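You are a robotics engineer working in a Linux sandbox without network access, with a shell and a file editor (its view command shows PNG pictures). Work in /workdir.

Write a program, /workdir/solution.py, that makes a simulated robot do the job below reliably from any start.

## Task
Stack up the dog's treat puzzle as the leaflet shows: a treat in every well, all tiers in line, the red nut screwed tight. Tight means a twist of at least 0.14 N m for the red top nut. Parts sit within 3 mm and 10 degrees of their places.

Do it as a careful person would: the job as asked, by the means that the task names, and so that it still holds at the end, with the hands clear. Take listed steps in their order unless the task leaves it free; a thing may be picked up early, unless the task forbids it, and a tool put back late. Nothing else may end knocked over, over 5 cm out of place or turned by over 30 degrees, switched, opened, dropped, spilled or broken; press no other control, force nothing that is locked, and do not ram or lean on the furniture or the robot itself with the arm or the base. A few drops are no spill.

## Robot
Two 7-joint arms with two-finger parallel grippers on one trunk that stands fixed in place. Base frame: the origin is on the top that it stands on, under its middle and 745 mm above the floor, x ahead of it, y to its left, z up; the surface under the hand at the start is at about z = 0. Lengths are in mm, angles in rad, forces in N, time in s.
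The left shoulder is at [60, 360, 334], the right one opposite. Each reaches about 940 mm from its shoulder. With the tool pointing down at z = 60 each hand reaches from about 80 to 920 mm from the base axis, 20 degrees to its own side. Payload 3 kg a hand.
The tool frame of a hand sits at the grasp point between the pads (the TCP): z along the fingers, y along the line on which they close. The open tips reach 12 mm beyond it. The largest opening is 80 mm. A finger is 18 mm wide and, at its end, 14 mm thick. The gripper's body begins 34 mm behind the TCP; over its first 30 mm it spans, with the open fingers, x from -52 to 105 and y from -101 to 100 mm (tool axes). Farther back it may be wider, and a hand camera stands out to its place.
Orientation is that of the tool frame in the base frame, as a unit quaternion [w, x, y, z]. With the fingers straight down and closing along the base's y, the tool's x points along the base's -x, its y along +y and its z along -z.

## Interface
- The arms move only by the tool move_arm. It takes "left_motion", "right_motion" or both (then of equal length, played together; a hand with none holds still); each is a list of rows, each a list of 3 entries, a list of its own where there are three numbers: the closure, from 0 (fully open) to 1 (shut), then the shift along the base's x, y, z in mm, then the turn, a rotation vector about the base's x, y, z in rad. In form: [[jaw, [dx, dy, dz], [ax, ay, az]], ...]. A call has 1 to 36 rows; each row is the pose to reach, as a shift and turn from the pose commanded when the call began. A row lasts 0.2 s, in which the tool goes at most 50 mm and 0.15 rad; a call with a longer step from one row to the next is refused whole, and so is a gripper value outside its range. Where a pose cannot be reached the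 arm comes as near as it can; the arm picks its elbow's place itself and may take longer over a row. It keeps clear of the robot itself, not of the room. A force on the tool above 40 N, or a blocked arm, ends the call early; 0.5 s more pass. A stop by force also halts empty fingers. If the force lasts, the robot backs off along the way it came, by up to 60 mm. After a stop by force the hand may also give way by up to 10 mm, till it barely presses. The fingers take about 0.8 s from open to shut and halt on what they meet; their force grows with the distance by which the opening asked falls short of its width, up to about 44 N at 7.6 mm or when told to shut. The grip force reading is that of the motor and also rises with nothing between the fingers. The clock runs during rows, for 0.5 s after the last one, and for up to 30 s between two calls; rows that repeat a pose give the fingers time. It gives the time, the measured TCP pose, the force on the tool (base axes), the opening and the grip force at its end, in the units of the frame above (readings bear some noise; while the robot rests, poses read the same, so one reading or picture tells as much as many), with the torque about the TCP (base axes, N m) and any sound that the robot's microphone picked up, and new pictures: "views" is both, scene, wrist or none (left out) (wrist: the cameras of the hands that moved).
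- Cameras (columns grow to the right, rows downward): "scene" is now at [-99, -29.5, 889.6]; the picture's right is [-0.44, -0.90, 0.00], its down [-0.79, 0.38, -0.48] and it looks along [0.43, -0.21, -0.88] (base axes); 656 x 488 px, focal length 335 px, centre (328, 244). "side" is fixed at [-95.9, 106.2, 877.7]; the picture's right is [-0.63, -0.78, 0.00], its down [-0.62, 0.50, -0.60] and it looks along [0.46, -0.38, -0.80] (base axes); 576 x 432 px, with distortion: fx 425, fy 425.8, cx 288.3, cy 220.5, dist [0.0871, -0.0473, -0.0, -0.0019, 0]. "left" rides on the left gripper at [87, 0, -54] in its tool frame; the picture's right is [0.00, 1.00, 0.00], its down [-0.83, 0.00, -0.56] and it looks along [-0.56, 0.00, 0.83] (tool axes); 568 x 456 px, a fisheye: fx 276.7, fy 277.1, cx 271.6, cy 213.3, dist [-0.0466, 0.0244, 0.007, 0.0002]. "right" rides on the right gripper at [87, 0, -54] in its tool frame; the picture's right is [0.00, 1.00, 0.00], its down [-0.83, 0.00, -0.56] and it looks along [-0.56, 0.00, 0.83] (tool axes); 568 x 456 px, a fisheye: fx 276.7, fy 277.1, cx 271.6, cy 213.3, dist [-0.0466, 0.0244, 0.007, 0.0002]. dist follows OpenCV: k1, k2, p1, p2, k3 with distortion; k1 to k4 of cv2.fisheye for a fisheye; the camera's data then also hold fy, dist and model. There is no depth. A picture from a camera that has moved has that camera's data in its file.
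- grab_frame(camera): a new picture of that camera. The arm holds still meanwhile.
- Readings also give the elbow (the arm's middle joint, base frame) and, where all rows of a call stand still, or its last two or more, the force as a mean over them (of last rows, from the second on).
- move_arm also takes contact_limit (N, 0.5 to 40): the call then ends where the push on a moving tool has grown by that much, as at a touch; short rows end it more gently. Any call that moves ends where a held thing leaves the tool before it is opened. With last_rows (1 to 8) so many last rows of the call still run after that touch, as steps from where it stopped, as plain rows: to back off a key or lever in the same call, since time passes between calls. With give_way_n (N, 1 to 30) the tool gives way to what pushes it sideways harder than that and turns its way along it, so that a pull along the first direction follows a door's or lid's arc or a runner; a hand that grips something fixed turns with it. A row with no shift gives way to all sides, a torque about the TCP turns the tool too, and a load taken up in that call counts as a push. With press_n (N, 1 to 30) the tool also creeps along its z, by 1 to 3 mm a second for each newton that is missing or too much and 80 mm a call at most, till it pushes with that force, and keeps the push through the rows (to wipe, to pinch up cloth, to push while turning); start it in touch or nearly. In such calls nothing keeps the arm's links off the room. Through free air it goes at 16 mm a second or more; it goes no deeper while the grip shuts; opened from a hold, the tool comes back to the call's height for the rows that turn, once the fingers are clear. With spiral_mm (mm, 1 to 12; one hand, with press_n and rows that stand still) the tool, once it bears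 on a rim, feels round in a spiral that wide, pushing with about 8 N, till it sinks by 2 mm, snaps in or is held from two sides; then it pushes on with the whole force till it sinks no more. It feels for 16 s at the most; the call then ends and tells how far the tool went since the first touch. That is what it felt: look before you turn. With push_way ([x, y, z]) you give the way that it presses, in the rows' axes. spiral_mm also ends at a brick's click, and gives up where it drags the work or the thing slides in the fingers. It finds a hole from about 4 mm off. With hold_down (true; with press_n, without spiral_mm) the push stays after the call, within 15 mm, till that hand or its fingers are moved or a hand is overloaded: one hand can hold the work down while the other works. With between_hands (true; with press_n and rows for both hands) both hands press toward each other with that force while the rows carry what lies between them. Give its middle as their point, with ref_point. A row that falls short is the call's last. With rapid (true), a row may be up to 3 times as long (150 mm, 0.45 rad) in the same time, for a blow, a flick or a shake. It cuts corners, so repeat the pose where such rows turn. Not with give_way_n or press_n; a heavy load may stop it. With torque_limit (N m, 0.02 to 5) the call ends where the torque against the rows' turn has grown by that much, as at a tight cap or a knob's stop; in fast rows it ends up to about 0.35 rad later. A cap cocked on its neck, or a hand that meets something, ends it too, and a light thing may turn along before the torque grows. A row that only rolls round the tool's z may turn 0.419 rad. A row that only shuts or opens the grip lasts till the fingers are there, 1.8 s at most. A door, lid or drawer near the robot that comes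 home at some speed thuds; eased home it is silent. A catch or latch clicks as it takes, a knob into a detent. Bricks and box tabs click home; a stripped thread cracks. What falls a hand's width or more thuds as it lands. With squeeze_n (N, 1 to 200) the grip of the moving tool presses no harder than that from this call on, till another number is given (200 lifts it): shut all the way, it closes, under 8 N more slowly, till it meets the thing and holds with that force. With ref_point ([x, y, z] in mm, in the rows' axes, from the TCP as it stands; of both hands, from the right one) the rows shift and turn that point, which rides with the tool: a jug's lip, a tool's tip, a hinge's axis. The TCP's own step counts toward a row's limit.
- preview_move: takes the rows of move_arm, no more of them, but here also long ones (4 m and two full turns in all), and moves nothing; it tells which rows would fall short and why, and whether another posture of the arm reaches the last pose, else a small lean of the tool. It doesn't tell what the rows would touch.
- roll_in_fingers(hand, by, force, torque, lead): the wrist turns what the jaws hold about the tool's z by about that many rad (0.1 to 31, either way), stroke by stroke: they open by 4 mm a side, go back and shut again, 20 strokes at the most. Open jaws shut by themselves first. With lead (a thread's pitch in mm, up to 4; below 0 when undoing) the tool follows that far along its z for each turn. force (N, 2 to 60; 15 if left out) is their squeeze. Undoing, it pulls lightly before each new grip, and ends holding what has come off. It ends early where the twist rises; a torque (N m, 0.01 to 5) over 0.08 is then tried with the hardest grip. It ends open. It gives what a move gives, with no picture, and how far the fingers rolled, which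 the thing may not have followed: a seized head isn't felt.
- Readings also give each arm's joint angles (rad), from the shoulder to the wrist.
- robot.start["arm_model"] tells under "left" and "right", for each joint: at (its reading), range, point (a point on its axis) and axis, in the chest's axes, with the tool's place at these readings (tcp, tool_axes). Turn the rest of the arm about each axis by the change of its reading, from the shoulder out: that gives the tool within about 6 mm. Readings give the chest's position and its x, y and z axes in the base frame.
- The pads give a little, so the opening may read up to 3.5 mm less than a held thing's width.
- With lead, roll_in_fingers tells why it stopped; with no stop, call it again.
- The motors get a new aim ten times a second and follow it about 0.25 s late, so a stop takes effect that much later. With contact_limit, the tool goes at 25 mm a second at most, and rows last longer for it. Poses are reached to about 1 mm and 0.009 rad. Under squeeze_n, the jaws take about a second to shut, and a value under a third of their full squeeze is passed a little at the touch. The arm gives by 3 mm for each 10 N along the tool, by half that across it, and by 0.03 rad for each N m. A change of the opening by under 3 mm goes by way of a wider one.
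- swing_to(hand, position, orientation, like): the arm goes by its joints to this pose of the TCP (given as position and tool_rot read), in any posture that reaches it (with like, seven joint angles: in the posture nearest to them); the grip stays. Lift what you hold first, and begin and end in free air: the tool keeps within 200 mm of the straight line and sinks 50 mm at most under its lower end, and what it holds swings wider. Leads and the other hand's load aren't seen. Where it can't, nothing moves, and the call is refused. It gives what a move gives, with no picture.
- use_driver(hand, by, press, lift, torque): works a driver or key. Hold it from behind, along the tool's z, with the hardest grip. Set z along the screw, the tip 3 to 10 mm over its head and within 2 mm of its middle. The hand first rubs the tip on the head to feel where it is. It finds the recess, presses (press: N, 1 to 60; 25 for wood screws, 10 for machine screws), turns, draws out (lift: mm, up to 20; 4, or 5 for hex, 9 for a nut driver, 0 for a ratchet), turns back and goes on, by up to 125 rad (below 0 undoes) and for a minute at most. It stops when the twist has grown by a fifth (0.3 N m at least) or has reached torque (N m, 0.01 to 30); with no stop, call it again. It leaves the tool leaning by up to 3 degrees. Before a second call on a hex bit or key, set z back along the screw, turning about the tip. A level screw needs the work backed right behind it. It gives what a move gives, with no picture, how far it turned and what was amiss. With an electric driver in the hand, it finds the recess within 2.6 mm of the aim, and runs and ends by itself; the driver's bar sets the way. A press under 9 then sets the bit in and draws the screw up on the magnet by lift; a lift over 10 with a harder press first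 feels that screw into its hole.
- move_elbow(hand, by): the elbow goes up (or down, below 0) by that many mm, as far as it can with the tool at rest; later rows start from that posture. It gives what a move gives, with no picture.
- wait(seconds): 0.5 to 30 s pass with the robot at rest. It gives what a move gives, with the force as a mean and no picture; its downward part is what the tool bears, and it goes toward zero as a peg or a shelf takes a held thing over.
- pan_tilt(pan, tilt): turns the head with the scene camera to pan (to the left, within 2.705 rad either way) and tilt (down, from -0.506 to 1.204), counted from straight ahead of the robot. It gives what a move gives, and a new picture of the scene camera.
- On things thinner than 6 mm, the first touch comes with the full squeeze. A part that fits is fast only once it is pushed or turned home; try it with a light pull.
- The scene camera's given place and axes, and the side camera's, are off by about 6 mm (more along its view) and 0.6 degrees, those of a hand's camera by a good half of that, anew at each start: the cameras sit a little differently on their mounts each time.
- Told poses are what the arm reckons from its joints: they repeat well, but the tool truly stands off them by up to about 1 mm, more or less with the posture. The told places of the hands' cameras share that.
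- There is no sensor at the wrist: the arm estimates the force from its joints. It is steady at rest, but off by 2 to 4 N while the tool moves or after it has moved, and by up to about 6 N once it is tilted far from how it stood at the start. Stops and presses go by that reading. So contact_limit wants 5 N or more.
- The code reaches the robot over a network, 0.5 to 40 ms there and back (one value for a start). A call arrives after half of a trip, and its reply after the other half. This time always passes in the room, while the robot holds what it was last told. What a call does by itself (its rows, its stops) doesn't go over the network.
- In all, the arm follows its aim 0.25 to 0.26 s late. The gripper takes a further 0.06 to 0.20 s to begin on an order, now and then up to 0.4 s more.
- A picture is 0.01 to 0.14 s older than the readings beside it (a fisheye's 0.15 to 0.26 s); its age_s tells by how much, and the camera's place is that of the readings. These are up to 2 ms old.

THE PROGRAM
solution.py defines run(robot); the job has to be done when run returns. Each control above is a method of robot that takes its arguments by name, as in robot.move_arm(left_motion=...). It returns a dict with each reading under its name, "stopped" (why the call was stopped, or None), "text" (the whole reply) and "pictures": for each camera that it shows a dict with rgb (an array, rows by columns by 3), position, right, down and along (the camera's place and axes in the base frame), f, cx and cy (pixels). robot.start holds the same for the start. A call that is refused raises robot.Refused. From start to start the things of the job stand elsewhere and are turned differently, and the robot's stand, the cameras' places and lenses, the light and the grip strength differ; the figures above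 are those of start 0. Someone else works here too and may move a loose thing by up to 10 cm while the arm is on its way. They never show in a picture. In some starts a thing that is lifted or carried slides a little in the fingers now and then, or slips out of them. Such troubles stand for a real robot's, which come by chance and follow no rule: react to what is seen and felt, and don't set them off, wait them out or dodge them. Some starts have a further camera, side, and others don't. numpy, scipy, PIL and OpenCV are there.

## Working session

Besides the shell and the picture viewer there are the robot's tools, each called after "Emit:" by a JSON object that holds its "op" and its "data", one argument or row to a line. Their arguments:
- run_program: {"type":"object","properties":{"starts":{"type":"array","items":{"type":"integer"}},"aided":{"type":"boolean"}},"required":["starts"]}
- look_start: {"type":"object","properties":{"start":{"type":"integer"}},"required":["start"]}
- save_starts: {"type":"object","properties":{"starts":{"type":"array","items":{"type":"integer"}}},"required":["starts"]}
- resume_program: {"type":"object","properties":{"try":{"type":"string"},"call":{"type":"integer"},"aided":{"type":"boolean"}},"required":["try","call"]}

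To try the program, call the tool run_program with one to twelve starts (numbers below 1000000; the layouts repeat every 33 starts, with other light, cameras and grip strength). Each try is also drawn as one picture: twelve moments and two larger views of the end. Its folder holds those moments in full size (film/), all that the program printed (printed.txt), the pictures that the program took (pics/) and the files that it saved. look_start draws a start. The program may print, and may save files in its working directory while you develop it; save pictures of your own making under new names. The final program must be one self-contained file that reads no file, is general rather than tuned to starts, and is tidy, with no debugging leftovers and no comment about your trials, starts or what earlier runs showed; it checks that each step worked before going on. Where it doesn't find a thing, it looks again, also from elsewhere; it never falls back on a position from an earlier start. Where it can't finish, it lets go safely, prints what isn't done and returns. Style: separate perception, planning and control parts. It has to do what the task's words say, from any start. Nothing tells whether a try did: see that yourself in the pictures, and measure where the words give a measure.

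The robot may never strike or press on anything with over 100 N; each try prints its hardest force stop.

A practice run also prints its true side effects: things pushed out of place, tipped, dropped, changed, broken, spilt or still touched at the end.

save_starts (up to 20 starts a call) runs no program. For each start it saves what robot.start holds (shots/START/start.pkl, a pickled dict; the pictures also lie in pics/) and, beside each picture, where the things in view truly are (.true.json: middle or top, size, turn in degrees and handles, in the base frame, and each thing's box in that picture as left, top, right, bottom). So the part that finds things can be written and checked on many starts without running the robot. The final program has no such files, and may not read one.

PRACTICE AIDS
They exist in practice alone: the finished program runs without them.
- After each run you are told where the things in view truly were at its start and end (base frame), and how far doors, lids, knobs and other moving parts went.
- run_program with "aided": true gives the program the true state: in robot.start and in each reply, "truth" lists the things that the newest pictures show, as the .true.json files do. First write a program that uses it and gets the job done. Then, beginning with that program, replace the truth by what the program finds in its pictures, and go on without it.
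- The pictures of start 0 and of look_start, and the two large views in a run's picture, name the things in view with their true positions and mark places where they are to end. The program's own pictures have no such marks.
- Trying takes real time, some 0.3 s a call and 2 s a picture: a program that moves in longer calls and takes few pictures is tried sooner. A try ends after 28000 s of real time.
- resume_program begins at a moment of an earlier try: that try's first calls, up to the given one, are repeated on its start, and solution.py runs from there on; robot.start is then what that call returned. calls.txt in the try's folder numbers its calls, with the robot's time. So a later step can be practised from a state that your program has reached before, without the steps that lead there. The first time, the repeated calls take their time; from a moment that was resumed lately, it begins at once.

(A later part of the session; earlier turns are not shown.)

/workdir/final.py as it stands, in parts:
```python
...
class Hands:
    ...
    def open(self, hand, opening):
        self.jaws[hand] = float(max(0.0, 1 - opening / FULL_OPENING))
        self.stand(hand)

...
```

Emit:
{"op": "run_program", "data": {
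  "starts": [66,69,72,74,75,78,80,83,90,97,99,100],
  "aided": false
}}

```text
start 66: the program ran to its end; ended at 773 s after 381 calls; force stops 0; side effects: none; picture: runs/029_start66/film.png
truly, at the start (base frame, mm): teal puzzle tier middle [665.0, -424.0, 19.0], turned -49.0 degrees; orange puzzle tier middle [318.0, -71.0, 21.0], turned -135.0 degrees; purple puzzle tier middle [255.0, -7.0, 21.0], turned -135.0 degrees; yellow puzzle cover middle [544.0, -247.0, 17.0], turned 130.0 degrees; round dog treat middle [109.0, -230.0, 8.0], turned 94.0 degrees; round dog treat middle [204.0, -180.0, 18.0], turned -38.0 degrees; round dog treat middle [329.0, -431.0, 8.0], turned -3.0 degrees; round dog treat middle [549.0, -537.0, 8.0], turned -50.0 degrees; round dog treat middle [98.0, -61.0, 8.0], turned -103.0 degrees; round dog treat middle [520.0, -353.0, 18.0], turned -95.0 degrees; round dog treat middle [203.0, 71.0, 8.0], turned -164.0 degrees; round dog treat middle [386.0, -509.0, 8.0], turned 159.0 degrees; red top nut middle [417.0, -137.0, 21.0], turned -88.0 degrees; puzzle leaflet middle [639.0, -68.0, 133.0], turned -45.0 degrees; white toy board middle [400.0, -223.0, 5.0], turned -45.0 degrees; puzzle base middle [357.0, -265.0, 74.0], turned -45.0 degrees
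truly, at the end (base frame, mm): teal puzzle tier middle [357.0, -265.0, 55.0], turned 136.0 degrees; orange puzzle tier middle [357.0, -265.0, 77.0], turned -46.0 degrees; purple puzzle tier middle [357.0, -265.0, 99.0], turned -45.0 degrees; yellow puzzle cover middle [357.0, -266.0, 117.0], turned 134.0 degrees; round dog treat middle [394.0, -301.0, 56.0], turned 143.0 degrees; round dog treat middle [319.0, -229.0, 78.0], turned 86.0 degrees; round dog treat middle [393.0, -303.0, 77.0], turned -5.0 degrees; round dog treat middle [321.0, -227.0, 99.0], turned -56.0 degrees; round dog treat middle [394.0, -302.0, 34.0], turned -141.0 degrees; round dog treat middle [319.0, -226.0, 34.0], turned 76.0 degrees; round dog treat middle [319.0, -228.0, 56.0], turned -95.0 degrees; red top nut middle [357.0, -265.0, 136.0], turned 48.0 degrees
The puzzle is stacked and its nut is tight.

start 69: the program ran to its end; ended at 850 s after 408 calls; force stops 0; side effects: none; picture: runs/029_start69/film.png
truly, at the start (base frame, mm): teal puzzle tier middle [680.0, -409.0, 19.0], turned 121.0 degrees; orange puzzle tier middle [318.0, -71.0, 21.0], turned -135.0 degrees; purple puzzle tier middle [196.0, 50.0, 18.0], turned 3.0 degrees; yellow puzzle cover middle [552.0, -304.0, 17.0], turned -135.0 degrees; round dog treat middle [278.0, -381.0, 8.0], turned -44.0 degrees; round dog treat middle [501.0, -412.0, 18.0], turned 33.0 degrees; round dog treat middle [414.0, -95.0, 18.0], turned -175.0 degrees; round dog treat middle [464.0, -215.0, 18.0], turned 48.0 degrees; round dog treat middle [97.0, -72.0, 12.0], turned 69.0 degrees; round dog treat middle [495.0, -182.0, 18.0], turned -107.0 degrees; round dog treat middle [449.0, -160.0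, 18.0], turned 48.0 degrees; round dog treat middle [445.0, -505.0, 12.0], turned -30.0 degrees; red top nut middle [471.0, -112.0, 21.0], turned 139.0 degrees; puzzle leaflet middle [635.0, -63.0, 133.0], turned -45.0 degrees; puzzle base middle [357.0, -265.0, 74.0], turned -45.0 degrees; white toy board middle [400.0, -223.0, 5.0], turned -45.0 degrees
truly, at the end (base frame, mm): teal puzzle tier middle [356.0, -265.0, 55.0], turned -47.0 degrees; orange puzzle tier middle [357.0, -265.0, 77.0], turned -45.0 degrees; purple puzzle tier middle [357.0, -266.0, 99.0], turned 135.0 degrees; yellow puzzle cover middle [357.0, -266.0, 117.0], turned 135.0 degrees; round dog treat middle [319.0, -227.0, 78.0], turned 47.0 degrees; round dog treat middle [395.0, -302.0, 77.0], turned 49.0 degrees; round dog treat middle [393.0, -304.0, 56.0], turned -28.0 degrees; round dog treat middle [395.0, -303.0, 34.0], turned -132.0 degrees; round dog treat middle [320.0, -227.0, 99.0], turned 14.0 degrees; round dog treat middle [320.0, -226.0, 56.0], turned 72.0 degrees; round dog treat middle [319.0, -228.0, 34.0], turned -54.0 degrees; round dog treat middle [394.0, -302.0, 99.0], turned 55.0 degrees; red top nut middle [357.0, -265.0, 136.0], turned -102.0 degrees
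The puzzle is stacked and its nut is tight.

start 72: the program ran to its end; ended at 866 s after 431 calls; force stops 0; side effects: none; picture: runs/029_start72/film.png
truly, at the start (base frame, mm): teal puzzle tier middle [453.0, -544.0, 11.0], turned 140.0 degrees; orange puzzle tier middle [318.0, -71.0, 21.0], turned -135.0 degrees; purple puzzle tier middle [251.0, 35.0, 21.0], turned 25.0 degrees; yellow puzzle cover middle [552.0, -304.0, 17.0], turned -135.0 degrees; round dog treat middle [190.0, -175.0, 18.0], turned -45.0 degrees; round dog treat middle [364.0, -425.0, 8.0], turned 112.0 degrees; round dog treat middle [397.0, -143.0, 18.0], turned -149.0 degrees; round dog treat middle [578.0, -495.0, 13.0], turned 125.0 degrees; round dog treat middle [243.0, -170.0, 18.0], turned -74.0 degrees; round dog treat middle [547.0, -530.0, 12.0], turned 138.0 degrees; round dog treat middle [125.0, -36.0, 8.0], turned 41.0 degrees; round dog treat middle [485.0, -404.0, 18.0], turned -24.0 degrees; red top nut middle [438.0, -209.0, 21.0], turned -102.0 degrees; puzzle leaflet middle [629.0, -64.0, 133.0], turned -45.0 degrees; white toy board middle [400.0, -223.0, 5.0], turned -45.0 degrees; puzzle base middle [357.0, -265.0, 74.0], turned -45.0 degrees
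truly, at the end (base frame, mm): teal puzzle tier middle [356.0, -266.0, 55.0], turned -46.0 degrees; orange puzzle tier middle [356.0, -266.0, 77.0], turned -45.0 degrees; purple puzzle tier middle [357.0, -266.0, 99.0], turned 135.0 degrees; yellow puzzle cover middle [356.0, -266.0, 117.0], turned -45.0 degrees; round dog treat middle [395.0, -303.0, 77.0], turned 90.0 degrees; round dog treat middle [318.0, -228.0, 56.0], turned 141.0 degrees; round dog treat middle [320.0, -227.0, 34.0], turned 30.0 degrees; round dog treat middle [320.0, -228.0, 99.0], turned 172.0 degrees; round dog treat middle [394.0, -303.0, 34.0], turned 92.0 degrees; round dog treat middle [394.0, -303.0, 99.0], turned 134.0 degrees; round dog treat middle [319.0, -228.0, 78.0], turned 160.0 degrees; round dog treat middle [393.0, -304.0, 56.0], turned -41.0 degrees; red top nut middle [357.0, -265.0, 136.0], turned -163.0 degrees
The puzzle is stacked and its nut is tight.

start 74: the program ran to its end; ended at 781 s after 397 calls; force stops 0; side effects: none; picture: runs/029_start74/film.png
truly, at the start (base frame, mm): teal puzzle tier middle [617.0, -423.0, 21.0], turned -39.0 degrees; orange puzzle tier middle [197.0, 9.0, 21.0], turned -27.0 degrees; purple puzzle tier middle [207.0, -325.0, 11.0], turned 123.0 degrees; yellow puzzle cover middle [699.0, -357.0, 17.0], turned -55.0 degrees; round dog treat middle [495.0, -243.0, 18.0], turned -162.0 degrees; round dog treat middle [467.0, -527.0, 12.0], turned -151.0 degrees; round dog treat middle [445.0, -99.0, 18.0], turned 40.0 degrees; round dog treat middle [480.0, -361.0, 18.0], turned -161.0 degrees; round dog treat middle [418.0, -128.0, 18.0], turned 119.0 degrees; round dog treat middle [504.0,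 -310.0, 18.0], turned 77.0 degrees; round dog treat middle [465.0, -169.0, 18.0], turned 180.0 degrees; round dog treat middle [443.0, -225.0, 18.0], turned 85.0 degrees; red top nut middle [317.0, -86.0, 21.0], turned 68.0 degrees; puzzle leaflet middle [643.0, -65.0, 133.0], turned -45.0 degrees; puzzle base middle [357.0, -265.0, 74.0], turned -45.0 degrees; white toy board middle [400.0, -223.0, 5.0], turned -45.0 degrees
truly, at the end (base frame, mm): teal puzzle tier middle [358.0, -265.0, 55.0], turned -44.0 degrees; orange puzzle tier middle [357.0, -265.0, 77.0], turned -45.0 degrees; purple puzzle tier middle [357.0, -265.0, 99.0], turned 137.0 degrees; yellow puzzle cover middle [357.0, -265.0, 117.0], turned -45.0 degrees; round dog treat middle [320.0, -228.0, 56.0], turned 28.0 degrees; round dog treat middle [319.0, -229.0, 99.0], turned -11.0 degrees; round dog treat middle [396.0, -302.0, 99.0], turned 176.0 degrees; round dog treat middle [320.0, -227.0, 34.0], turned -176.0 degrees; round dog treat middle [394.0, -302.0, 77.0], turned -121.0 degrees; round dog treat middle [395.0, -302.0, 56.0], turned 124.0 degrees; round dog treat middle [318.0, -228.0, 78.0], turned 0.0 degrees; round dog treat middle [394.0, -302.0, 34.0], turned 53.0 degrees; red top nut middle [357.0, -265.0, 136.0], turned -167.0 degrees
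The puzzle is stacked and its nut is tight.

start 75: the program ran to its end; ended at 781 s after 421 calls; force stops 0; side effects: none; picture: runs/029_start75/film.png
truly, at the start (base frame, mm): teal puzzle tier middle [700.0, -406.0, 17.0], turned -161.0 degrees; orange puzzle tier middle [417.0, -97.0, 21.0], turned 123.0 degrees; purple puzzle tier middle [216.0, -11.0, 21.0], turned -110.0 degrees; yellow puzzle cover middle [564.0, -324.0, 17.0], turned -135.0 degrees; round dog treat middle [244.0, -306.0, 8.0], turned 26.0 degrees; round dog treat middle [516.0, -295.0, 18.0], turned 63.0 degrees; round dog treat middle [197.0, -216.0, 18.0], turned 126.0 degrees; round dog treat middle [282.0, -393.0, 8.0], turned 9.0 degrees; round dog treat middle [209.0, -276.0, 12.0], turned 136.0 degrees; round dog treat middle [511.0, -193.0, 18.0], turned -147.0 degrees; round dog treat middle [144.0, -247.0, 8.0], turned -42.0 degrees; round dog treat middle [373.0, -482.0, 8.0], turned 18.0 degrees; red top nut middle [460.0, -459.0, 21.0], turned 44.0 degrees; puzzle leaflet middle [629.0, -64.0, 133.0], turned -45.0 degrees; white toy board middle [400.0, -223.0, 5.0], turned -45.0 degrees; puzzle base middle [357.0, -265.0, 74.0], turned -45.0 degrees
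truly, at the end (base frame, mm): teal puzzle tier middle [358.0, -265.0, 55.0], turned -45.0 degrees; orange puzzle tier middle [357.0, -265.0, 77.0], turned 135.0 degrees; purple puzzle tier middle [358.0, -265.0, 99.0], turned -45.0 degrees; yellow puzzle cover middle [358.0, -266.0, 117.0], turned -45.0 degrees; round dog treat middle [396.0, -303.0, 34.0], turned -19.0 degrees; round dog treat middle [395.0, -302.0, 56.0], turned -85.0 degrees; round dog treat middle [321.0, -228.0, 77.0], turned -51.0 degrees; round dog treat middle [396.0, -304.0, 99.0], turned -113.0 degrees; round dog treat middle [320.0, -227.0, 34.0], turned -180.0 degrees; round dog treat middle [320.0, -227.0, 56.0], turned 32.0 degrees; round dog treat middle [320.0, -228.0, 99.0], turned -129.0 degrees; round dog treat middle [393.0, -302.0, 78.0], turned 49.0 degrees; red top nut middle [357.0, -265.0, 136.0], turned 30.0 degrees
Trying again: the left arm finds no way to its goal
Trying again: the left arm finds no way to its goal
Trying again: the left arm finds no way to its goal
Trying again: the left arm finds no way to its goal
Trying again: the left arm finds no way to its goal
The puzzle is stacked and its nut is tight.

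start 78: the program ran to its end; ended at 846 s after 426 calls; force stops 1, the hardest at 40 N; side effects: none; picture: runs/029_start78/film.png
truly, at the start (base frame, mm): teal puzzle tier middle [648.0, -407.0, 21.0], turned -19.0 degrees; orange puzzle tier middle [349.0, -116.0, 21.0], turned 135.0 degrees; purple puzzle tier middle [255.0, -7.0, 21.0], turned -135.0 degrees; yellow puzzle cover middle [552.0, -304.0, 17.0], turned -135.0 degrees; round dog treat middle [438.0, -207.0, 18.0], turned -77.0 degrees; round dog treat middle [405.0, -506.0, 8.0], turned -132.0 degrees; round dog treat middle [190.0, -100.0, 18.0], turned 166.0 degrees; round dog treat middle [448.0, -554.0, 8.0], turned -11.0 degrees; round dog treat middle [156.0, -6.0, 12.0], turned -138.0 degrees; round dog treat middle [235.0, -294.0, 8.0], turned 1.0 degrees; round dog treat middle [268.0, -329.0, 8.0], turned -85.0 degrees; round dog treat middle [496.0, -239.0, 18.0], turned 160.0 degrees; red top nut middle [453.0, -124.0, 21.0], turned 110.0 degrees; puzzle leaflet middle [629.0, -64.0, 133.0], turned -45.0 degrees; puzzle base middle [357.0, -265.0, 74.0], turned -45.0 degrees; white toy board middle [400.0, -223.0, 5.0], turned -45.0 degrees
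truly, at the end (base frame, mm): teal puzzle tier middle [357.0, -266.0, 55.0], turned -45.0 degrees; orange puzzle tier middle [357.0, -266.0, 77.0], turned 135.0 degrees; purple puzzle tier middle [358.0, -266.0, 99.0], turned -47.0 degrees; yellow puzzle cover middle [357.0, -266.0, 117.0], turned 135.0 degrees; round dog treat middle [320.0, -228.0, 34.0], turned 102.0 degrees; round dog treat middle [320.0, -227.0, 77.0], turned -42.0 degrees; round dog treat middle [395.0, -304.0, 78.0], turned -91.0 degrees; round dog treat middle [394.0, -305.0, 99.0], turned -45.0 degrees; round dog treat middle [323.0, -226.0, 99.0], turned -54.0 degrees; round dog treat middle [395.0, -301.0, 56.0], turned -151.0 degrees; round dog treat middle [319.0, -228.0, 56.0], turned 51.0 degrees; round dog treat middle [395.0, -302.0, 34.0], turned -22.0 degrees; red top nut middle [357.0, -265.0, 136.0], turned -120.0 degrees
Trying again: the treat needs another grip
Trying again: the left arm finds no way to its goal
The puzzle is stacked and its nut is tight.

start 80: the program ran to its end; ended at 876 s after 455 calls; force stops 0; side effects: none; picture: runs/029_start80/film.png
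truly, at the start (base frame, mm): teal puzzle tier middle [436.0, -502.0, 19.0], turned -145.0 degrees; orange puzzle tier middle [326.0, -29.0, 21.0], turned 1.0 degrees; purple puzzle tier middle [185.0, 15.0, 18.0], turned 49.0 degrees; yellow puzzle cover middle [661.0, -439.0, 13.0], turned 35.0 degrees; round dog treat middle [208.0, -270.0, 12.0], turned -47.0 degrees; round dog treat middle [549.0, -342.0, 18.0], turned -23.0 degrees; round dog treat middle [110.0, -78.0, 18.0], turned -55.0 degrees; round dog treat middle [539.0, -191.0, 18.0], turned 154.0 degrees; round dog treat middle [407.0, -168.0, 18.0], turned -153.0 degrees; round dog treat middle [514.0, -245.0, 18.0], turned 138.0 degrees; round dog treat middle [157.0, -228.0, 8.0], turned -41.0 degrees; round dog treat middle [426.0, -124.0, 18.0], turned -131.0 degrees; red top nut middle [626.0, -344.0, 21.0], turned -120.0 degrees; puzzle leaflet middle [629.0, -64.0, 133.0], turned -45.0 degrees; white toy board middle [400.0, -223.0, 5.0], turned -45.0 degrees; puzzle base middle [357.0, -265.0, 74.0], turned -45.0 degrees
truly, at the end (base frame, mm): teal puzzle tier middle [358.0, -265.0, 55.0], turned 135.0 degrees; orange puzzle tier middle [358.0, -265.0, 77.0], turned 135.0 degrees; purple puzzle tier middle [357.0, -265.0, 99.0], turned 135.0 degrees; yellow puzzle cover middle [357.0, -265.0, 117.0], turned -45.0 degrees; round dog treat middle [395.0, -302.0, 56.0], turned -45.0 degrees; round dog treat middle [395.0, -303.0, 78.0], turned 66.0 degrees; round dog treat middle [319.0, -228.0, 99.0], turned -41.0 degrees; round dog treat middle [396.0, -303.0, 99.0], turned -74.0 degrees; round dog treat middle [395.0, -302.0, 34.0], turned 90.0 degrees; round dog treat middle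 [320.0, -228.0, 34.0], turned 48.0 degrees; round dog treat middle [320.0, -228.0, 77.0], turned -86.0 degrees; round dog treat middle [321.0, -228.0, 56.0], turned 51.0 degrees; red top nut middle [357.0, -265.0, 136.0], turned -60.0 degrees
Trying again: the treat needs another grip
Trying again: the yellow cover is not between the fingers
The puzzle is stacked and its nut is tight.

start 83: the program ran to its end; ended at 766 s after 399 calls; force stops 0; side effects: none; picture: runs/029_start83/film.png
truly, at the start (base frame, mm): teal puzzle tier middle [659.0, -455.0, 18.0], turned -41.0 degrees; orange puzzle tier middle [318.0, -71.0, 21.0], turned -135.0 degrees; purple puzzle tier middle [263.0, 24.0, 21.0], turned -121.0 degrees; yellow puzzle cover middle [543.0, -242.0, 17.0], turned -83.0 degrees; round dog treat middle [335.0, -412.0, 8.0], turned -122.0 degrees; round dog treat middle [445.0, -537.0, 8.0], turned 115.0 degrees; round dog treat middle [396.0, -177.0, 18.0], turned 38.0 degrees; round dog treat middle [259.0, -392.0, 8.0], turned -72.0 degrees; round dog treat middle [467.0, -145.0, 18.0], turned 103.0 degrees; round dog treat middle [465.0, -364.0, 18.0], turned -17.0 degrees; round dog treat middle [424.0, -99.0, 18.0], turned 102.0 degrees; round dog treat middle [592.0, -363.0, 18.0], turned -158.0 degrees; red top nut middle [225.0, -303.0, 11.0], turned -63.0 degrees; puzzle leaflet middle [629.0, -64.0, 133.0], turned -45.0 degrees; white toy board middle [400.0, -223.0, 5.0], turned -45.0 degrees; puzzle base middle [357.0, -265.0, 74.0], turned -45.0 degrees
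truly, at the end (base frame, mm): teal puzzle tier middle [357.0, -265.0, 55.0], turned 135.0 degrees; orange puzzle tier middle [357.0, -266.0, 77.0], turned -46.0 degrees; purple puzzle tier middle [357.0, -265.0, 99.0], turned -45.0 degrees; yellow puzzle cover middle [357.0, -265.0, 117.0], turned -45.0 degrees; round dog treat middle [394.0, -304.0, 77.0], turned -139.0 degrees; round dog treat middle [395.0, -302.0, 99.0], turned 116.0 degrees; round dog treat middle [394.0, -303.0, 34.0], turned -173.0 degrees; round dog treat middle [318.0, -229.0, 99.0], turned -79.0 degrees; round dog treat middle [319.0, -228.0, 56.0], turned -77.0 degrees; round dog treat middle [320.0, -227.0, 34.0], turned -2.0 degrees; round dog treat middle [318.0, -228.0, 78.0], turned -104.0 degrees; round dog treat middle [394.0, -303.0, 56.0], turned -9.0 degrees; red top nut middle [357.0, -265.0, 136.0], turned 12.0 degrees
Trying again: the orange tier is not between the fingers
Trying again: the treat is not between the fingers
The puzzle is stacked and its nut is tight.

start 90: the program ran to its end; ended at 730 s after 368 calls; force stops 0; side effects: none; picture: runs/029_start90/film.png
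truly, at the start (base frame, mm): teal puzzle tier middle [680.0, -400.0, 20.0], turned 131.0 degrees; orange puzzle tier middle [318.0, -71.0, 21.0], turned -135.0 degrees; purple puzzle tier middle [104.0, -131.0, 21.0], turned -55.0 degrees; yellow puzzle cover middle [552.0, -304.0, 17.0], turned -135.0 degrees; round dog treat middle [433.0, -64.0, 18.0], turned -31.0 degrees; round dog treat middle [187.0, -284.0, 8.0], turned -154.0 degrees; round dog treat middle [287.0, -378.0, 8.0], turned -136.0 degrees; round dog treat middle [506.0, -153.0, 18.0], turned 83.0 degrees; round dog treat middle [133.0, 6.0, 8.0], turned 156.0 degrees; round dog treat middle [569.0, -459.0, 18.0], turned 99.0 degrees; round dog treat middle [265.0, -18.0, 18.0], turned -11.0 degrees; round dog treat middle [453.0, -166.0, 18.0], turned 75.0 degrees; red top nut middle [348.0, -444.0, 11.0], turned -73.0 degrees; puzzle leaflet middle [629.0, -64.0, 133.0], turned -45.0 degrees; white toy board middle [400.0, -223.0, 5.0], turned -45.0 degrees; puzzle base middle [357.0, -265.0, 74.0], turned -45.0 degrees
truly, at the end (base frame, mm): teal puzzle tier middle [357.0, -265.0, 55.0], turned -45.0 degrees; orange puzzle tier middle [357.0, -265.0, 77.0], turned -46.0 degrees; purple puzzle tier middle [357.0, -265.0, 99.0], turned -45.0 degrees; yellow puzzle cover middle [357.0, -265.0, 117.0], turned -45.0 degrees; round dog treat middle [320.0, -226.0, 78.0], turned -125.0 degrees; round dog treat middle [394.0, -303.0, 34.0], turned 102.0 degrees; round dog treat middle [320.0, -227.0, 99.0], turned -112.0 degrees; round dog treat middle [394.0, -302.0, 77.0], turned 158.0 degrees; round dog treat middle [395.0, -304.0, 99.0], turned 23.0 degrees; round dog treat middle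 [320.0, -227.0, 34.0], turned 18.0 degrees; round dog treat middle [320.0, -228.0, 56.0], turned -104.0 degrees; red top nut middle [357.0, -265.0, 136.0], turned 61.0 degrees
The puzzle is stacked and its nut is tight.

start 97: the program ran to its end; ended at 888 s after 474 calls; force stops 0; side effects: none; picture: runs/029_start97/film.png
truly, at the start (base frame, mm): teal puzzle tier middle [567.0, -510.0, 20.0], turned 170.0 degrees; orange puzzle tier middle [318.0, -71.0, 21.0], turned -135.0 degrees; purple puzzle tier middle [236.0, 20.0, 21.0], turned 180.0 degrees; yellow puzzle cover middle [575.0, -227.0, 17.0], turned -53.0 degrees; round dog treat middle [514.0, -281.0, 18.0], turned 5.0 degrees; round dog treat middle [380.0, -150.0, 18.0], turned -59.0 degrees; round dog treat middle [235.0, -355.0, 8.0], turned -68.0 degrees; round dog treat middle [388.0, -420.0, 18.0], turned -125.0 degrees; round dog treat middle [323.0, -384.0, 12.0], turned -46.0 degrees; round dog treat middle [563.0, -339.0, 18.0], turned -51.0 degrees; round dog treat middle [219.0, -182.0, 18.0], turned -119.0 degrees; round dog treat middle [493.0, -351.0, 18.0], turned 167.0 degrees; red top nut middle [418.0, -112.0, 21.0], turned -7.0 degrees; puzzle leaflet middle [629.0, -64.0, 133.0], turned -45.0 degrees; puzzle base middle [357.0, -265.0, 74.0], turned -45.0 degrees; white toy board middle [400.0, -223.0, 5.0], turned -45.0 degrees
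truly, at the end (base frame, mm): teal puzzle tier middle [357.0, -266.0, 55.0], turned 135.0 degrees; orange puzzle tier middle [357.0, -266.0, 77.0], turned -45.0 degrees; purple puzzle tier middle [357.0, -265.0, 99.0], turned 135.0 degrees; yellow puzzle cover middle [357.0, -266.0, 117.0], turned -45.0 degrees; round dog treat middle [394.0, -304.0, 56.0], turned -178.0 degrees; round dog treat middle [394.0, -301.0, 34.0], turned 102.0 degrees; round dog treat middle [394.0, -303.0, 99.0], turned -114.0 degrees; round dog treat middle [393.0, -303.0, 78.0], turned -96.0 degrees; round dog treat middle [321.0, -228.0, 99.0], turned 16.0 degrees; round dog treat middle [320.0, -228.0, 77.0], turned 23.0 degrees; round dog treat middle [320.0, -228.0, 56.0], turned 141.0 degrees; round dog treat middle [320.0, -228.0, 34.0], turned 152.0 degrees; red top nut middle [357.0, -265.0, 136.0], turned 122.0 degrees
Trying again: the treat is not between the fingers
Trying again: the treat is not between the fingers
Trying again: the red nut is not between the fingers
The puzzle is stacked and its nut is tight.

start 99: the program ran to its end; ended at 840 s after 423 calls; force stops 0; side effects: none; picture: runs/029_start99/film.png
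truly, at the start (base frame, mm): teal puzzle tier middle [665.0, -424.0, 19.0], turned -49.0 degrees; orange puzzle tier middle [318.0, -71.0, 21.0], turned -135.0 degrees; purple puzzle tier middle [255.0, -7.0, 21.0], turned -135.0 degrees; yellow puzzle cover middle [544.0, -247.0, 17.0], turned 130.0 degrees; round dog treat middle [109.0, -230.0, 8.0], turned 94.0 degrees; round dog treat middle [204.0, -180.0, 18.0], turned -38.0 degrees; round dog treat middle [329.0, -431.0, 8.0], turned -3.0 degrees; round dog treat middle [549.0, -537.0, 8.0], turned -50.0 degrees; round dog treat middle [98.0, -61.0, 8.0], turned -103.0 degrees; round dog treat middle [520.0, -353.0, 18.0], turned -95.0 degrees; round dog treat middle [203.0, 71.0, 8.0], turned -164.0 degrees; round dog treat middle [386.0, -509.0, 8.0], turned 159.0 degrees; red top nut middle [417.0, -137.0, 21.0], turned -88.0 degrees; puzzle leaflet middle [639.0, -68.0, 133.0], turned -45.0 degrees; puzzle base middle [357.0, -265.0, 74.0], turned -45.0 degrees; white toy board middle [400.0, -223.0, 5.0], turned -45.0 degrees
truly, at the end (base frame, mm): teal puzzle tier middle [357.0, -265.0, 55.0], turned 135.0 degrees; orange puzzle tier middle [357.0, -265.0, 77.0], turned -45.0 degrees; purple puzzle tier middle [357.0, -265.0, 99.0], turned -45.0 degrees; yellow puzzle cover middle [357.0, -265.0, 117.0], turned 135.0 degrees; round dog treat middle [394.0, -303.0, 99.0], turned 150.0 degrees; round dog treat middle [393.0, -302.0, 56.0], turned 142.0 degrees; round dog treat middle [394.0, -303.0, 78.0], turned 27.0 degrees; round dog treat middle [319.0, -228.0, 77.0], turned -126.0 degrees; round dog treat middle [319.0, -228.0, 99.0], turned -56.0 degrees; round dog treat middle [394.0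, -302.0, 34.0], turned -51.0 degrees; round dog treat middle [320.0, -228.0, 34.0], turned -2.0 degrees; round dog treat middle [319.0, -228.0, 56.0], turned -97.0 degrees; red top nut middle [357.0, -265.0, 136.0], turned 52.0 degrees
Trying again: the treat needs another grip
The puzzle is stacked and its nut is tight.

start 100: the program ran to its end; ended at 724 s after 359 calls; force stops 0; side effects: none; picture: runs/029_start100/film.png
truly, at the start (base frame, mm): teal puzzle tier middle [663.0, -447.0, 16.0], turned 63.0 degrees; orange puzzle tier middle [269.0, 38.0, 21.0], turned -57.0 degrees; purple puzzle tier middle [151.0, 25.0, 17.0], turned -43.0 degrees; yellow puzzle cover middle [522.0, -352.0, 17.0], turned 47.0 degrees; round dog treat middle [480.0, -264.0, 18.0], turned 22.0 degrees; round dog treat middle [371.0, -129.0, 18.0], turned -120.0 degrees; round dog treat middle [185.0, -272.0, 8.0], turned -134.0 degrees; round dog treat middle [663.0, -327.0, 18.0], turned -25.0 degrees; round dog treat middle [99.0, -214.0, 8.0], turned -37.0 degrees; round dog treat middle [499.0, -217.0, 18.0], turned -54.0 degrees; round dog treat middle [474.0, -93.0, 18.0], turned 172.0 degrees; round dog treat middle [511.0, -156.0, 18.0], turned 143.0 degrees; red top nut middle [403.0, -460.0, 18.0], turned 133.0 degrees; puzzle leaflet middle [661.0, -90.0, 133.0], turned -46.0 degrees; white toy board middle [400.0, -223.0, 5.0], turned -45.0 degrees; puzzle base middle [357.0, -265.0, 74.0], turned -45.0 degrees
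truly, at the end (base frame, mm): teal puzzle tier middle [356.0, -265.0, 55.0], turned -45.0 degrees; orange puzzle tier middle [356.0, -265.0, 77.0], turned -45.0 degrees; purple puzzle tier middle [356.0, -265.0, 99.0], turned -45.0 degrees; yellow puzzle cover middle [356.0, -265.0, 117.0], turned -45.0 degrees; round dog treat middle [395.0, -303.0, 34.0], turned -174.0 degrees; round dog treat middle [320.0, -227.0, 34.0], turned 59.0 degrees; round dog treat middle [319.0, -228.0, 56.0], turned -119.0 degrees; round dog treat middle [394.0, -303.0, 77.0], turned 109.0 degrees; round dog treat middle [319.0, -227.0, 99.0], turned -112.0 degrees; round dog treat middle [393.0, -302.0, 56.0], turned -142.0 degrees; round dog treat middle [395.0, -302.0, 99.0], turned -83.0 degrees; round dog treat middle [321.0, -228.0, 78.0], turned -53.0 degrees; red top nut middle [357.0, -265.0, 136.0], turned -145.0 degrees
The puzzle is stacked and its nut is tight.
```

```bash
cd /workdir && ls runs/029_start66 runs/029_start66/film && ls runs/029_start66/pics | wc -l && ls runs/029_start66/pics | tail -30 && tail -5 runs/029_start66/calls.txt | cut -c1-300; cat runs/029_start66/printed.txt
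```

```text
runs/029_start66:
calls.txt
film
film.png
pics
printed.txt
solution.py

runs/029_start66/film:
00_0s.png
01_29s.png
02_59s.png
03_107s.png
04_135s.png
05_170s.png
06_230s.png
07_287s.png
08_358s.png
09_444s.png
10_585s.png
11_773s.png
164
333_left.json
333_left.png
340_left.json
340_left.png
345_left.json
345_left.png
348_left.json
348_left.png
354_left.json
354_left.png
358_left.json
358_left.png
364_left.json
364_left.png
368_left.json
368_left.png
371_left.json
371_left.png
377_left.json
377_left.png
384_left.json
384_left.png
388_left.json
388_left.png
391_left.json
391_left.png
400_left.json
400_left.png
426_left.json
426_left.png
376 766.4 s move_arm
377 767.6 s move_arm
378 768.6 s wait
379 768.7 s grab_frame
380 773.1 s swing_to
The puzzle is stacked and its nut is tight.
```

View /workdir/runs/029_start66/film.png

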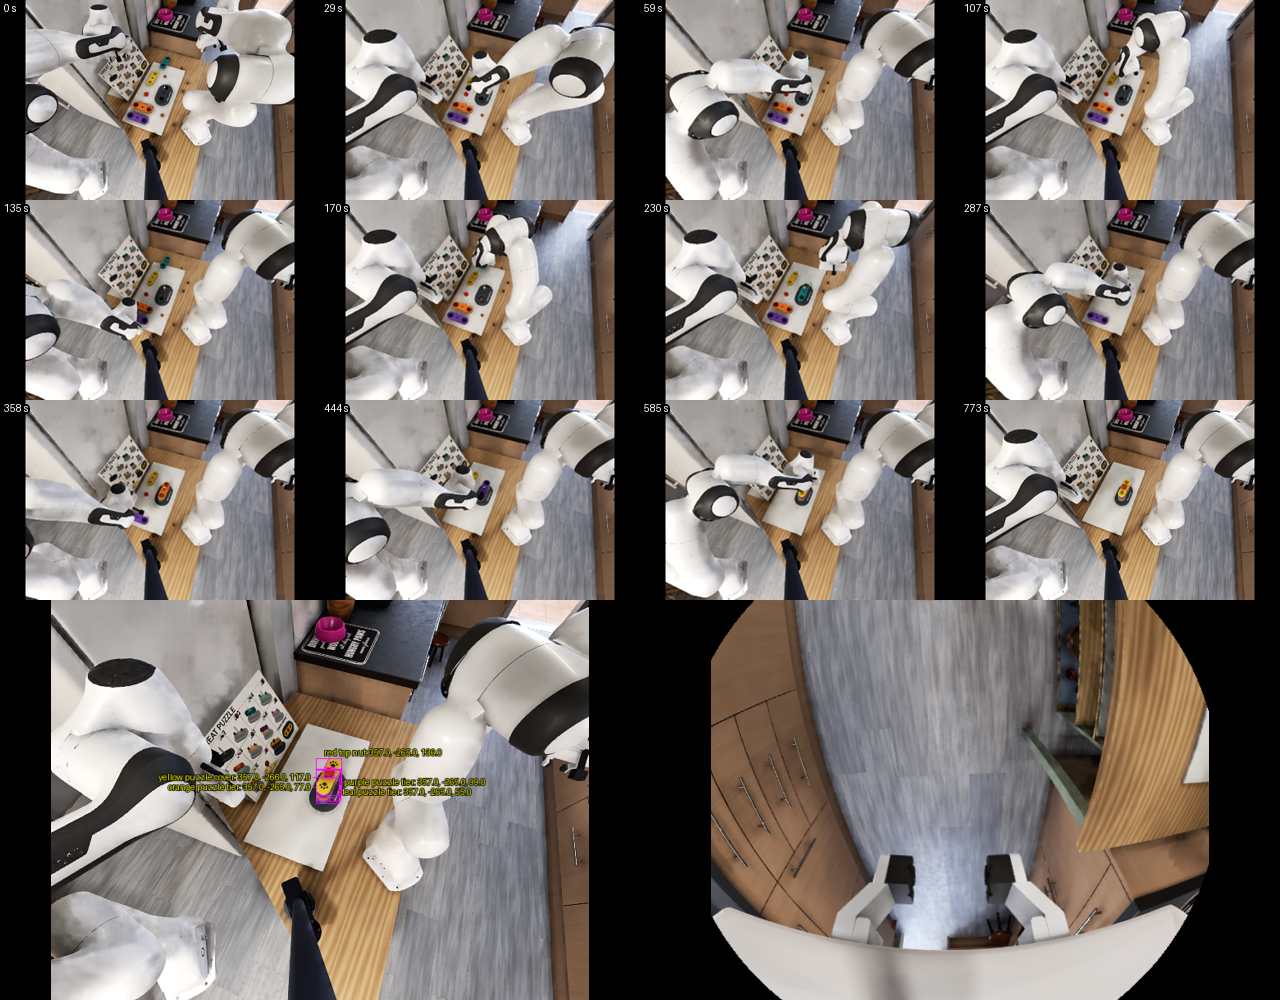

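```bash
cd /workdir && cat mont.py | head -30; python3 - <<'E'
from PIL import Image
import glob
fs=['333','340','345','348','354','358','364','368','371']
W=Image.new('RGB',(568*3,456*3))
for i,f in enumerate(fs):
    W.paste(Image.open(f'runs/029_start66/pics/{f}_left.png'),(568*(i%3),456*(i//3)))
W.resize((1278,1026)).save('v/m66.png')
E
ls runs/029_start90/pics | grep png | tr '\n' ' '
```

```text
import cv2,sys,numpy as np
def mont(ims,out,cols=3,scale=1):
    ims=[cv2.resize(i,None,fx=scale,fy=scale,interpolation=cv2.INTER_CUBIC if scale>1 else cv2.INTER_AREA) if scale!=1 else i for i in ims]
    h=max(i.shape[0] for i in ims); w=max(i.shape[1] for i in ims)
    rows=(len(ims)+cols-1)//cols; M=np.zeros((rows*h,cols*w,3),np.uint8)
    for k,i in enumerate(ims): M[k//cols*h:k//cols*h+i.shape[0],k%cols*w:k%cols*w+i.shape[1]]=i
    cv2.imwrite(out,M)
if __name__=='__main__':
    mont([cv2.imread(f) for f in sys.argv[4:]],sys.argv[1],int(sys.argv[2]),float(sys.argv[3]))
000_left.png 000_right.png 000_scene.png 000_side.png 005_right.png 009_right.png 012_right.png 016_right.png 019_right.png 025_left.png 029_left.png 033_left.png 036_left.png 040_left.png 046_left.png 050_left.png 059_left.png 062_left.png 069_left.png 076_left.png 079_left.png 086_left.png 090_left.png 096_left.png 103_right.png 107_right.png 114_right.png 121_right.png 127_left.png 130_left.png 137_left.png 140_left.png 147_left.png 151_left.png 155_left.png 162_left.png 165_left.png 171_left.png 176_left.png 179_left.png 186_left.png 196_left.png 200_left.png 203_left.png 211_left.png 214_left.png 220_left.png 226_left.png 229_left.png 235_left.png 239_left.png 245_left.png 250_left.png 253_left.png 261_left.png 267_left.png 273_right.png 276_right.png 283_right.png 286_right.png 292_right.png 297_left.png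 303_left.png 306_left.png 312_left.png 315_left.png 322_left.png 327_right.png 330_right.png 336_right.png 343_right.png 348_right.png 351_right.png 357_right.png 362_right.png 372_left.png 376_left.png 384_left.png 411_left.png 
```

View /workdir/v/m66.png

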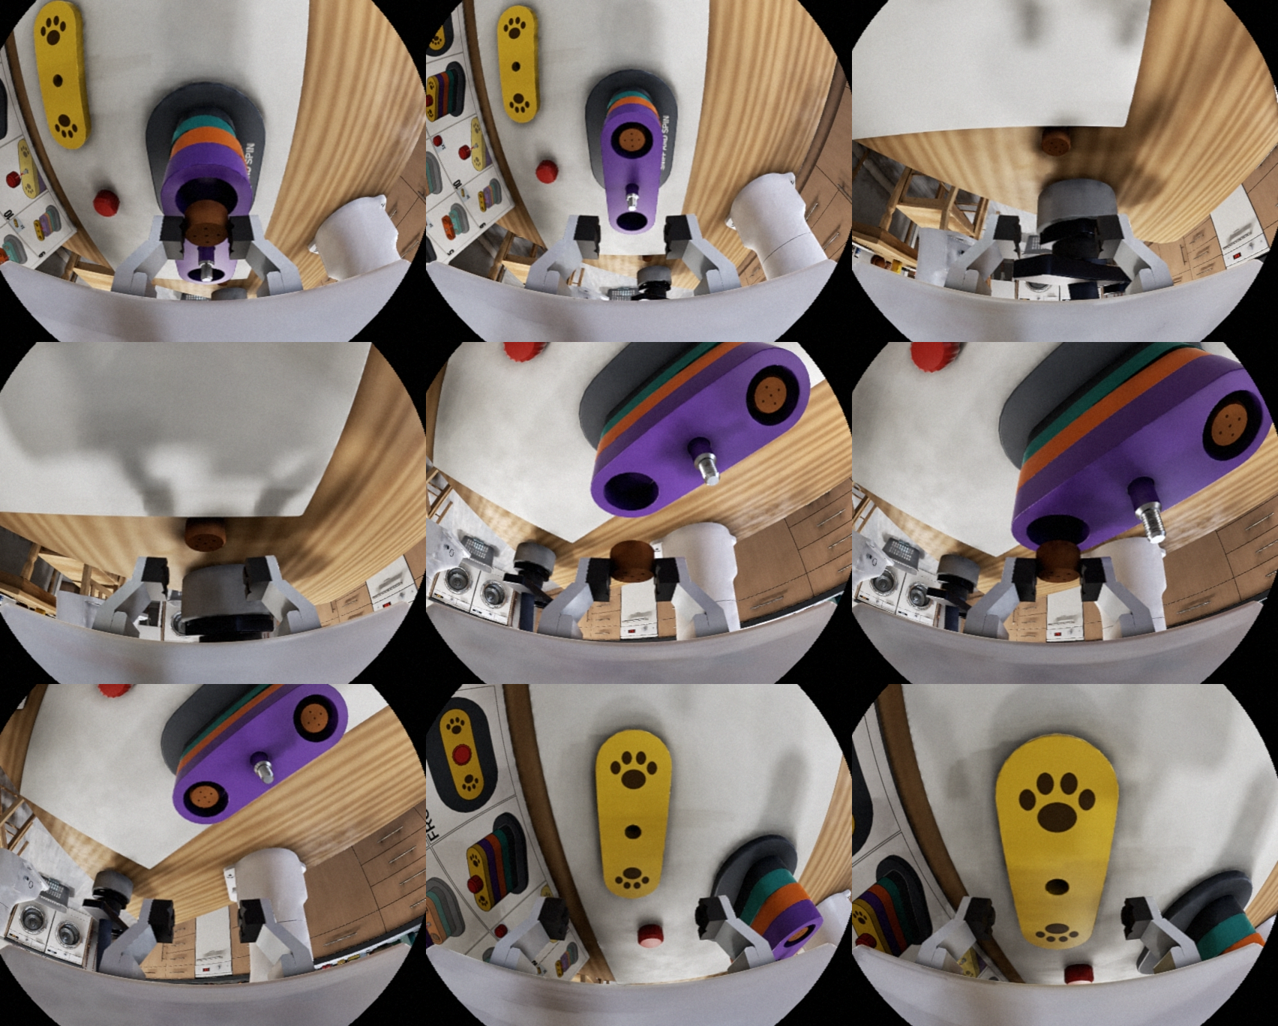

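```bash
cd /workdir && ls runs/029_start78/pics | grep png | tr '\n' ' '; python3 mont.py v/m90.png 3 0.75 runs/029_start90/pics/{121_right,127_left,130_left,137_left,140_left,147_left,151_left,155_left,162_left}.png; cat runs/029_start78/calls.txt | tr '\n' ';' | cut -c1-200; cat devlog.py; cat exp2.py
```

```text
000_left.png 000_right.png 000_scene.png 000_side.png 005_right.png 009_right.png 012_right.png 016_right.png 020_right.png 027_left.png 031_left.png 035_left.png 039_left.png 043_left.png 049_left.png 053_left.png 060_left.png 062_left.png 068_left.png 079_left.png 083_left.png 090_left.png 093_left.png 100_left.png 107_left.png 110_left.png 117_left.png 120_left.png 126_left.png 133_right.png 136_right.png 143_right.png 150_right.png 157_left.png 160_left.png 167_left.png 170_left.png 176_left.png 182_left.png 185_left.png 193_left.png 196_left.png 202_left.png 207_left.png 210_left.png 216_left.png 226_left.png 230_left.png 234_left.png 241_left.png 244_left.png 251_left.png 256_right.png 261_right.png 264_right.png 267_right.png 272_right.png 275_right.png 282_right.png 285_right.png 292_right.png 295_right.png 301_left.png 309_left.png 313_left.png 316_left.png 323_left.png 329_left.png 334_right.png 337_right.png 344_right.png 347_right.png 353_right.png 359_left.png 362_left.png 367_left.png 371_left.png 376_left.png 387_left.png 390_left.png 396_left.png 399_left.png 406_left.png 412_right.png 415_right.png 421_right.png 428_right.png 433_left.png 436_left.png 444_left.png 471_left.png 1 3.9 s swing_to;2 6.6 s swing_to;3 7.6 s wait;4 7.6 s grab_frame;5 11.4 s swing_to;6 12.4 s wait;7 12.4 s grab_frame;8 14.5 s swing_to;9 15.5 s wait;10 15.5 s grab_frame;11 20.4 s swing_to;12 21.4 s 


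# ---- development only ----
import pickle as _pickle, time as _time, traceback as _tb
_REPLAY=None; _SEEN=[]; _EXP=None
class _Logged:
    """Logs the calls; the first ones may be played back from an earlier log."""
    def __init__(s,robot,replay=None):
        s._r=robot; s.Refused=robot.Refused; s.replay=replay or []; s.start=replay[0][2] if replay else robot.start
        s.log=[('start',{},s.start)]; s.truth=s.start.get('truth'); s.clock=0
    def __getattr__(s,name):
        def call(**k):
            if len(s.log)<len(s.replay):
                n,k0,o=s.replay[len(s.log)]
                if n!=name: raise SystemExit(f'replay differs at {len(s.log)}: log has {n}, program calls {name}')
                s.log.append((n,k0,o))
                if isinstance(o,tuple): raise s.Refused(o[1])
            else:
                try: o=getattr(s._r,name)(**k)
                except s.Refused as e:
                    s.log.append((name,k,('refused',str(e)))); print(f'   !{len(s.log)-1} refused',name,str(e)[:160]); raise
                s.log+=_slim([(name,k,o)])
                if o.get('stopped') and not any(x in str(o['stopped']) for x in ('as much as was asked','it sank','rose to the')): print(f'   !{len(s.log)-1}',name,str(o['stopped'])[:110])
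            if o.get('truth'): s.truth=o['truth']
            s.clock=o.get('clock',s.clock)
            return o
        return call
_TRACE=[]; _SHORT=[]
def _say(short,*long):
    _TRACE.append(' '.join(map(str,long))); _SHORT.append(short)
    if _LOUD: print(*long)
_LOUD=False
def _trace(r):
    f=lambda v:'['+' '.join(f'{x:.1f}' for x in v)+']'
    def wrap_(name,after):
        g=getattr(Job,name)
        def h(self,*a,**k):
            o=g(self,*a,**k); after(self,o,*a); return o
        setattr(Job,name,h)
    def took(j,o,pick):
        _say(not j.world.load and 'p' or not pick.to_seat and 'r' or '',f'{len(r.log)-1} t{r.clock:.0f} take {pick.part.kind} {j.busy[0]} {f(pick.part.pose[:3,3])} tilt {np.degrees(tilt_of(pick.part.pose)):.0f}','' if j.world.load else 'REPLAN','' if pick.to_seat else 'RELAY')
    def seated(j,o,step):
        e=''
        if r.truth:
            T=[t for t in r.truth if step.kind in t['name'].split()]; B=[t for t in r.truth if t['name']=='puzzle base']
            if T and B:
                s=j.world.seat(step)[:3,3]; t=min(T,key=lambda t:np.linalg.norm(t['centre']-s)); b=B[0]
                d=carry(inverse(level(*b['centre'][:2],10,np.radians(b['yaw']))),t['centre']); d[0]-=step.x*np.sign(d[0]*step.x); d[2]-=step.z
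                e=f"true off {f(d)} tilt {t['tilt']}"+(f" yaw {wrap(t['yaw']-b['yaw'],180):.0f}" if SHAPES[step.kind].half else '')
        _say((f'{np.hypot(*d[:2]):.1f}' if e else step.kind[0])+'.' if o else 'MEND',f'{len(r.log)-1} t{r.clock:.0f}   check {step.kind} {o} {_SEEN.pop() if _SEEN else ""} {e}'); _SEEN.clear()
    wrap_("take",took); wrap_('check_treat',seated); wrap_('check_on_post',seated)
    wrap_('drag',lambda j,o,part,st:print(f'{len(r.log)-1} t{r.clock:.0f} dragged {part.kind} by {f(st.way)} now {f(part.pose[:3,3])}'))
    G=globals(); g1,g2=G['fit_treat_in_well'],G['fit_on_post']
    def h1(views,seat):
        o=g1(views,seat); _SEEN.append(f'{len(views)}v '+('none' if o is None else f((inverse(seat)@o)[:2,3]))); return o
    def h2(kind,views,seat):
        o=g2(kind,views,seat); _SEEN.append(f'{len(views)}v '+('none' if o is None else f([*(inverse(seat)@o)[:3,3],np.degrees(turn_between(seat,o)[2])]))); return o
    G['fit_treat_in_well'],G['fit_on_post']=h1,h2
    wrap_('survey',lambda j,o:_say(f'S{len(j.world.parts)}',f'{len(r.log)-1} t{r.clock:.0f} survey',len(j.world.parts),'parts; mounts',*[f(j.hands.cameras[h].mount.pose[:3,3]) for h in HANDS]))
def _slim(log):
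    return [(n,k,{**o,'text':o.get('text') if n!='wait' else '','pictures':{c:{**p,'rgb':None} for c,p in (o.get('pictures') or {}).items()}} if isinstance(o,dict) else o) for n,k,o in log]
def _load(run):
    import glob,json
    L=_pickle.load(open(f'/workdir/runs/{run}/log.pkl','rb')); F={}
    dirs=[run]+L[0][1].get('before',[])
    for d in dirs:
        for f in sorted(glob.glob(f'/workdir/runs/{d}/pics/*.json')):
            if 'true' in f: continue
            j=json.load(open(f)); F.setdefault((f.split('_')[-1][:-5],tuple(j['position']),tuple(j['along']),j.get('age_s')),f[:-4]+'png')
    for n,k,o in L:
        if isinstance(o,dict):
            for c,p in o['pictures'].items():
                f=F.get((c,tuple(p['position']),tuple(p['along']),p.get('age_s'))) or f'/workdir/runs/{dirs[-1]}/pics/000_{c}.png'
                p['rgb']=cv2.imread(f)[...,::-1].copy(); p['file']=f
    return L
_run=run
def run(robot,replay=None):
    if _REPLAY: replay=_load(_REPLAY[0])[:_REPLAY[1]+1]
    r=_Logged(robot,replay); t=_time.time(); _trace(r)
    if _EXP: _EXP(r)
    if _REPLAY: r.log[0][1]['before']=[_REPLAY[0]]+replay[0][1].get('before',[])
    try: _run(r)
    finally:
        if type(robot).__name__!='Off': _pickle.dump(_slim(r.log),open('log.pkl','wb'))
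        if type(robot).__name__!='Off': open('trace.txt','w').write('\n'.join(_TRACE)+'\n')
        print(*filter(None,_SHORT))
        import resource; print('MB',resource.getrusage(0).ru_maxrss//1024,'real',round(_time.time()-t),'s; cpu',round(_time.process_time()),'calls',len(r.log))

def _EXP(r):
    key=round(r.start['right_position'][0]); G=globals()
    which=_KEYS.get(key,'full'); print('experiment',which)
    S=leaflet_steps(); I=Job.__init__; dice=np.random.default_rng(key)
    f=lambda v:'['+' '.join(f'{x:.0f}' for x in v)+']'
    def steps(l):
        def init(s,robot): I(s,robot); s.steps=l
        Job.__init__=init
    def truth(name):
        return [(x['centre'],x['tilt'],x['yaw']) for x in r.truth if name in x['name']][:1]
    def slip(j):
        h=j.world.load.hand; j.hands.open(h,j.hands.opening(h)+12); j.hands.stand(h,3); j.hands.shut(h,20); print('   (slip injected)',len(r.log)); j.check_hold()
    def tumble(j,pitch,roll,height):
        load=j.world.load; h=load.hand; P=j.planner
        spot=P.laying(h,load.part,load.in_hand).poses[-1]@load.in_hand
        boxes=np.vstack([hand_boxes(70),load_boxes(load.part.shape,load.in_hand)]); ob=P.obstacles(h,swinging=True)
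        for up in (0,20,40,70):
            c=[(0,frame(tool_axes(y,np.radians(pitch))@turn((np.radians(roll),0,0)),(*spot[:2,3],height+up))) for y in YAWS]
            re=cheapest(c,lambda t:P.reach(h,[t],boxes,ob,least=8))
            if re: break
        top=raised(re.poses[0],70); j.travel(h,P.arms[h].nearest(top,re.posture)); j.hands.move(h,re.poses[0],contact_limit=8)
        j.hands.open(h,80); j.hands.stand(h,5); j.hands.move(h,top); j.world.load=None
        load.part.pose=spot; return spot
    if which.startswith('only'):
        steps([Step(which[5:],0.0,S[2].z)])
    if which.startswith('fake') or which.startswith('blind'):
        kind=which.split()[1]; steps([S[12] if kind=='red' else Step(kind,0.0,34+SHAPES[kind].height/2)]); M=G['marks_agree']; st=[0]
        def marks(shape,pose,views):
            v=M(shape,pose,views); t=truth(kind)
            if t and t[0][1]>150 and not st[0]: st[0]=1; print('   truly inverted at',len(r.log))
            if t and which[0]=='b' and st[0]==1 and t[0][0][2]>40 and not JOB[0].world.load: st[0]=2
            mine=shape is SHAPES[kind] and t and np.linalg.norm(pose[:2,3]-t[0][0][:2])<40
            return -v if mine and st[0]<=(which[0]=='b') else v
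        G['marks_agree']=marks; JOB=[]; W=Job.work
        Job.work=lambda j:(JOB.append(j),W(j))
    L=Job.lay_down
    def lay(j,*a):
        k=j.world.load.part.kind; n=len(r.log); t=np.degrees(tilt_of(j.world.load.part.pose)); L(j,*a); print(f'{n}-{len(r.log)} laid {k} (was {t:.0f})')
    Job.lay_down=lay; U=Job.study
    def study(j,part):
        U(j,part); p=j.world.loose(part.kind)[-1:]; print(len(r.log),'studied',part.kind,[(f(x.pose[:3,3]),round(np.degrees(tilt_of(x.pose)))) for x in p],'true',truth(part.kind) if part.kind!='treat' else '')
    Job.study=study
    if which=='drop':
        steps(S[:2]); n=[]; F=Job.fill_well
        def fill(s,step,tool,view):
            k=len(s.steps)
            if k not in n:
                n.append(k); s.hands.move(s.busy,shift(*{2:(9,5,12),1:(0,16,30)}[k])@tool); slip(s)
            F(s,step,tool,view)
        Job.fill_well=fill
    if which=='middrop':
        steps([S[2],S[5],S[8],S[11],S[12]]); n=[]; F=Job.seat
        def seat(s,step):
            if step.kind not in n:
                n.append(step.kind); h=s.world.load.hand; re=s.way_to_seat(s.world.load,step); a=s.hands.tool(h); b=re.poses[0]
                s.travel(h,re.posture); d=unit((a-b)[:3,3]*(1,1,0))*dice.uniform(35,100)
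                s.hands.move(h,shift(*d)@b); slip(s)
            F(s,step)
        Job.seat=seat
    if which.startswith('tumble'):
        def work(j):
            j.survey()
            for kind,pitch,roll,height in {'tumble1':[('red',85,0,75),('red',85,0,75),('red',85,0,75),('red',85,0,75)],
                    'tumble2':[('teal',125,0,100),('orange',0,70,110),('yellow',125,0,100),('purple',0,75,110)]}[which]:
                try:
                    for _ in range(5):
                        if not j.world.loose(kind): j.search(kind,j.world.base)
                        if not j.world.loose(kind): break
                        j.take(j.planner.any_pick(j.world.loose(kind)[0],j.busy))
                        if j.world.load: break
                    if not j.world.load: print('no',kind); continue
                    part=j.world.load.part; spot=tumble(j,pitch,roll,height); sides=[]; a=len(r.log); V=[]
                    for d in (240,200,170): V+=j.look_at(j.busy,spot[:3,3],d,sides)
                    find_parts(j.world,V); print(kind,a,len(r.log),truth(kind),[(f(p.pose[:3,3]),f(p.pose[:3,2]*100)) for p in j.world.loose(kind)])
                except (Setback,AttributeError) as e: print('!!',kind,e)
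            j.steps=[]
        Job.work=work
_KEYS={}
```

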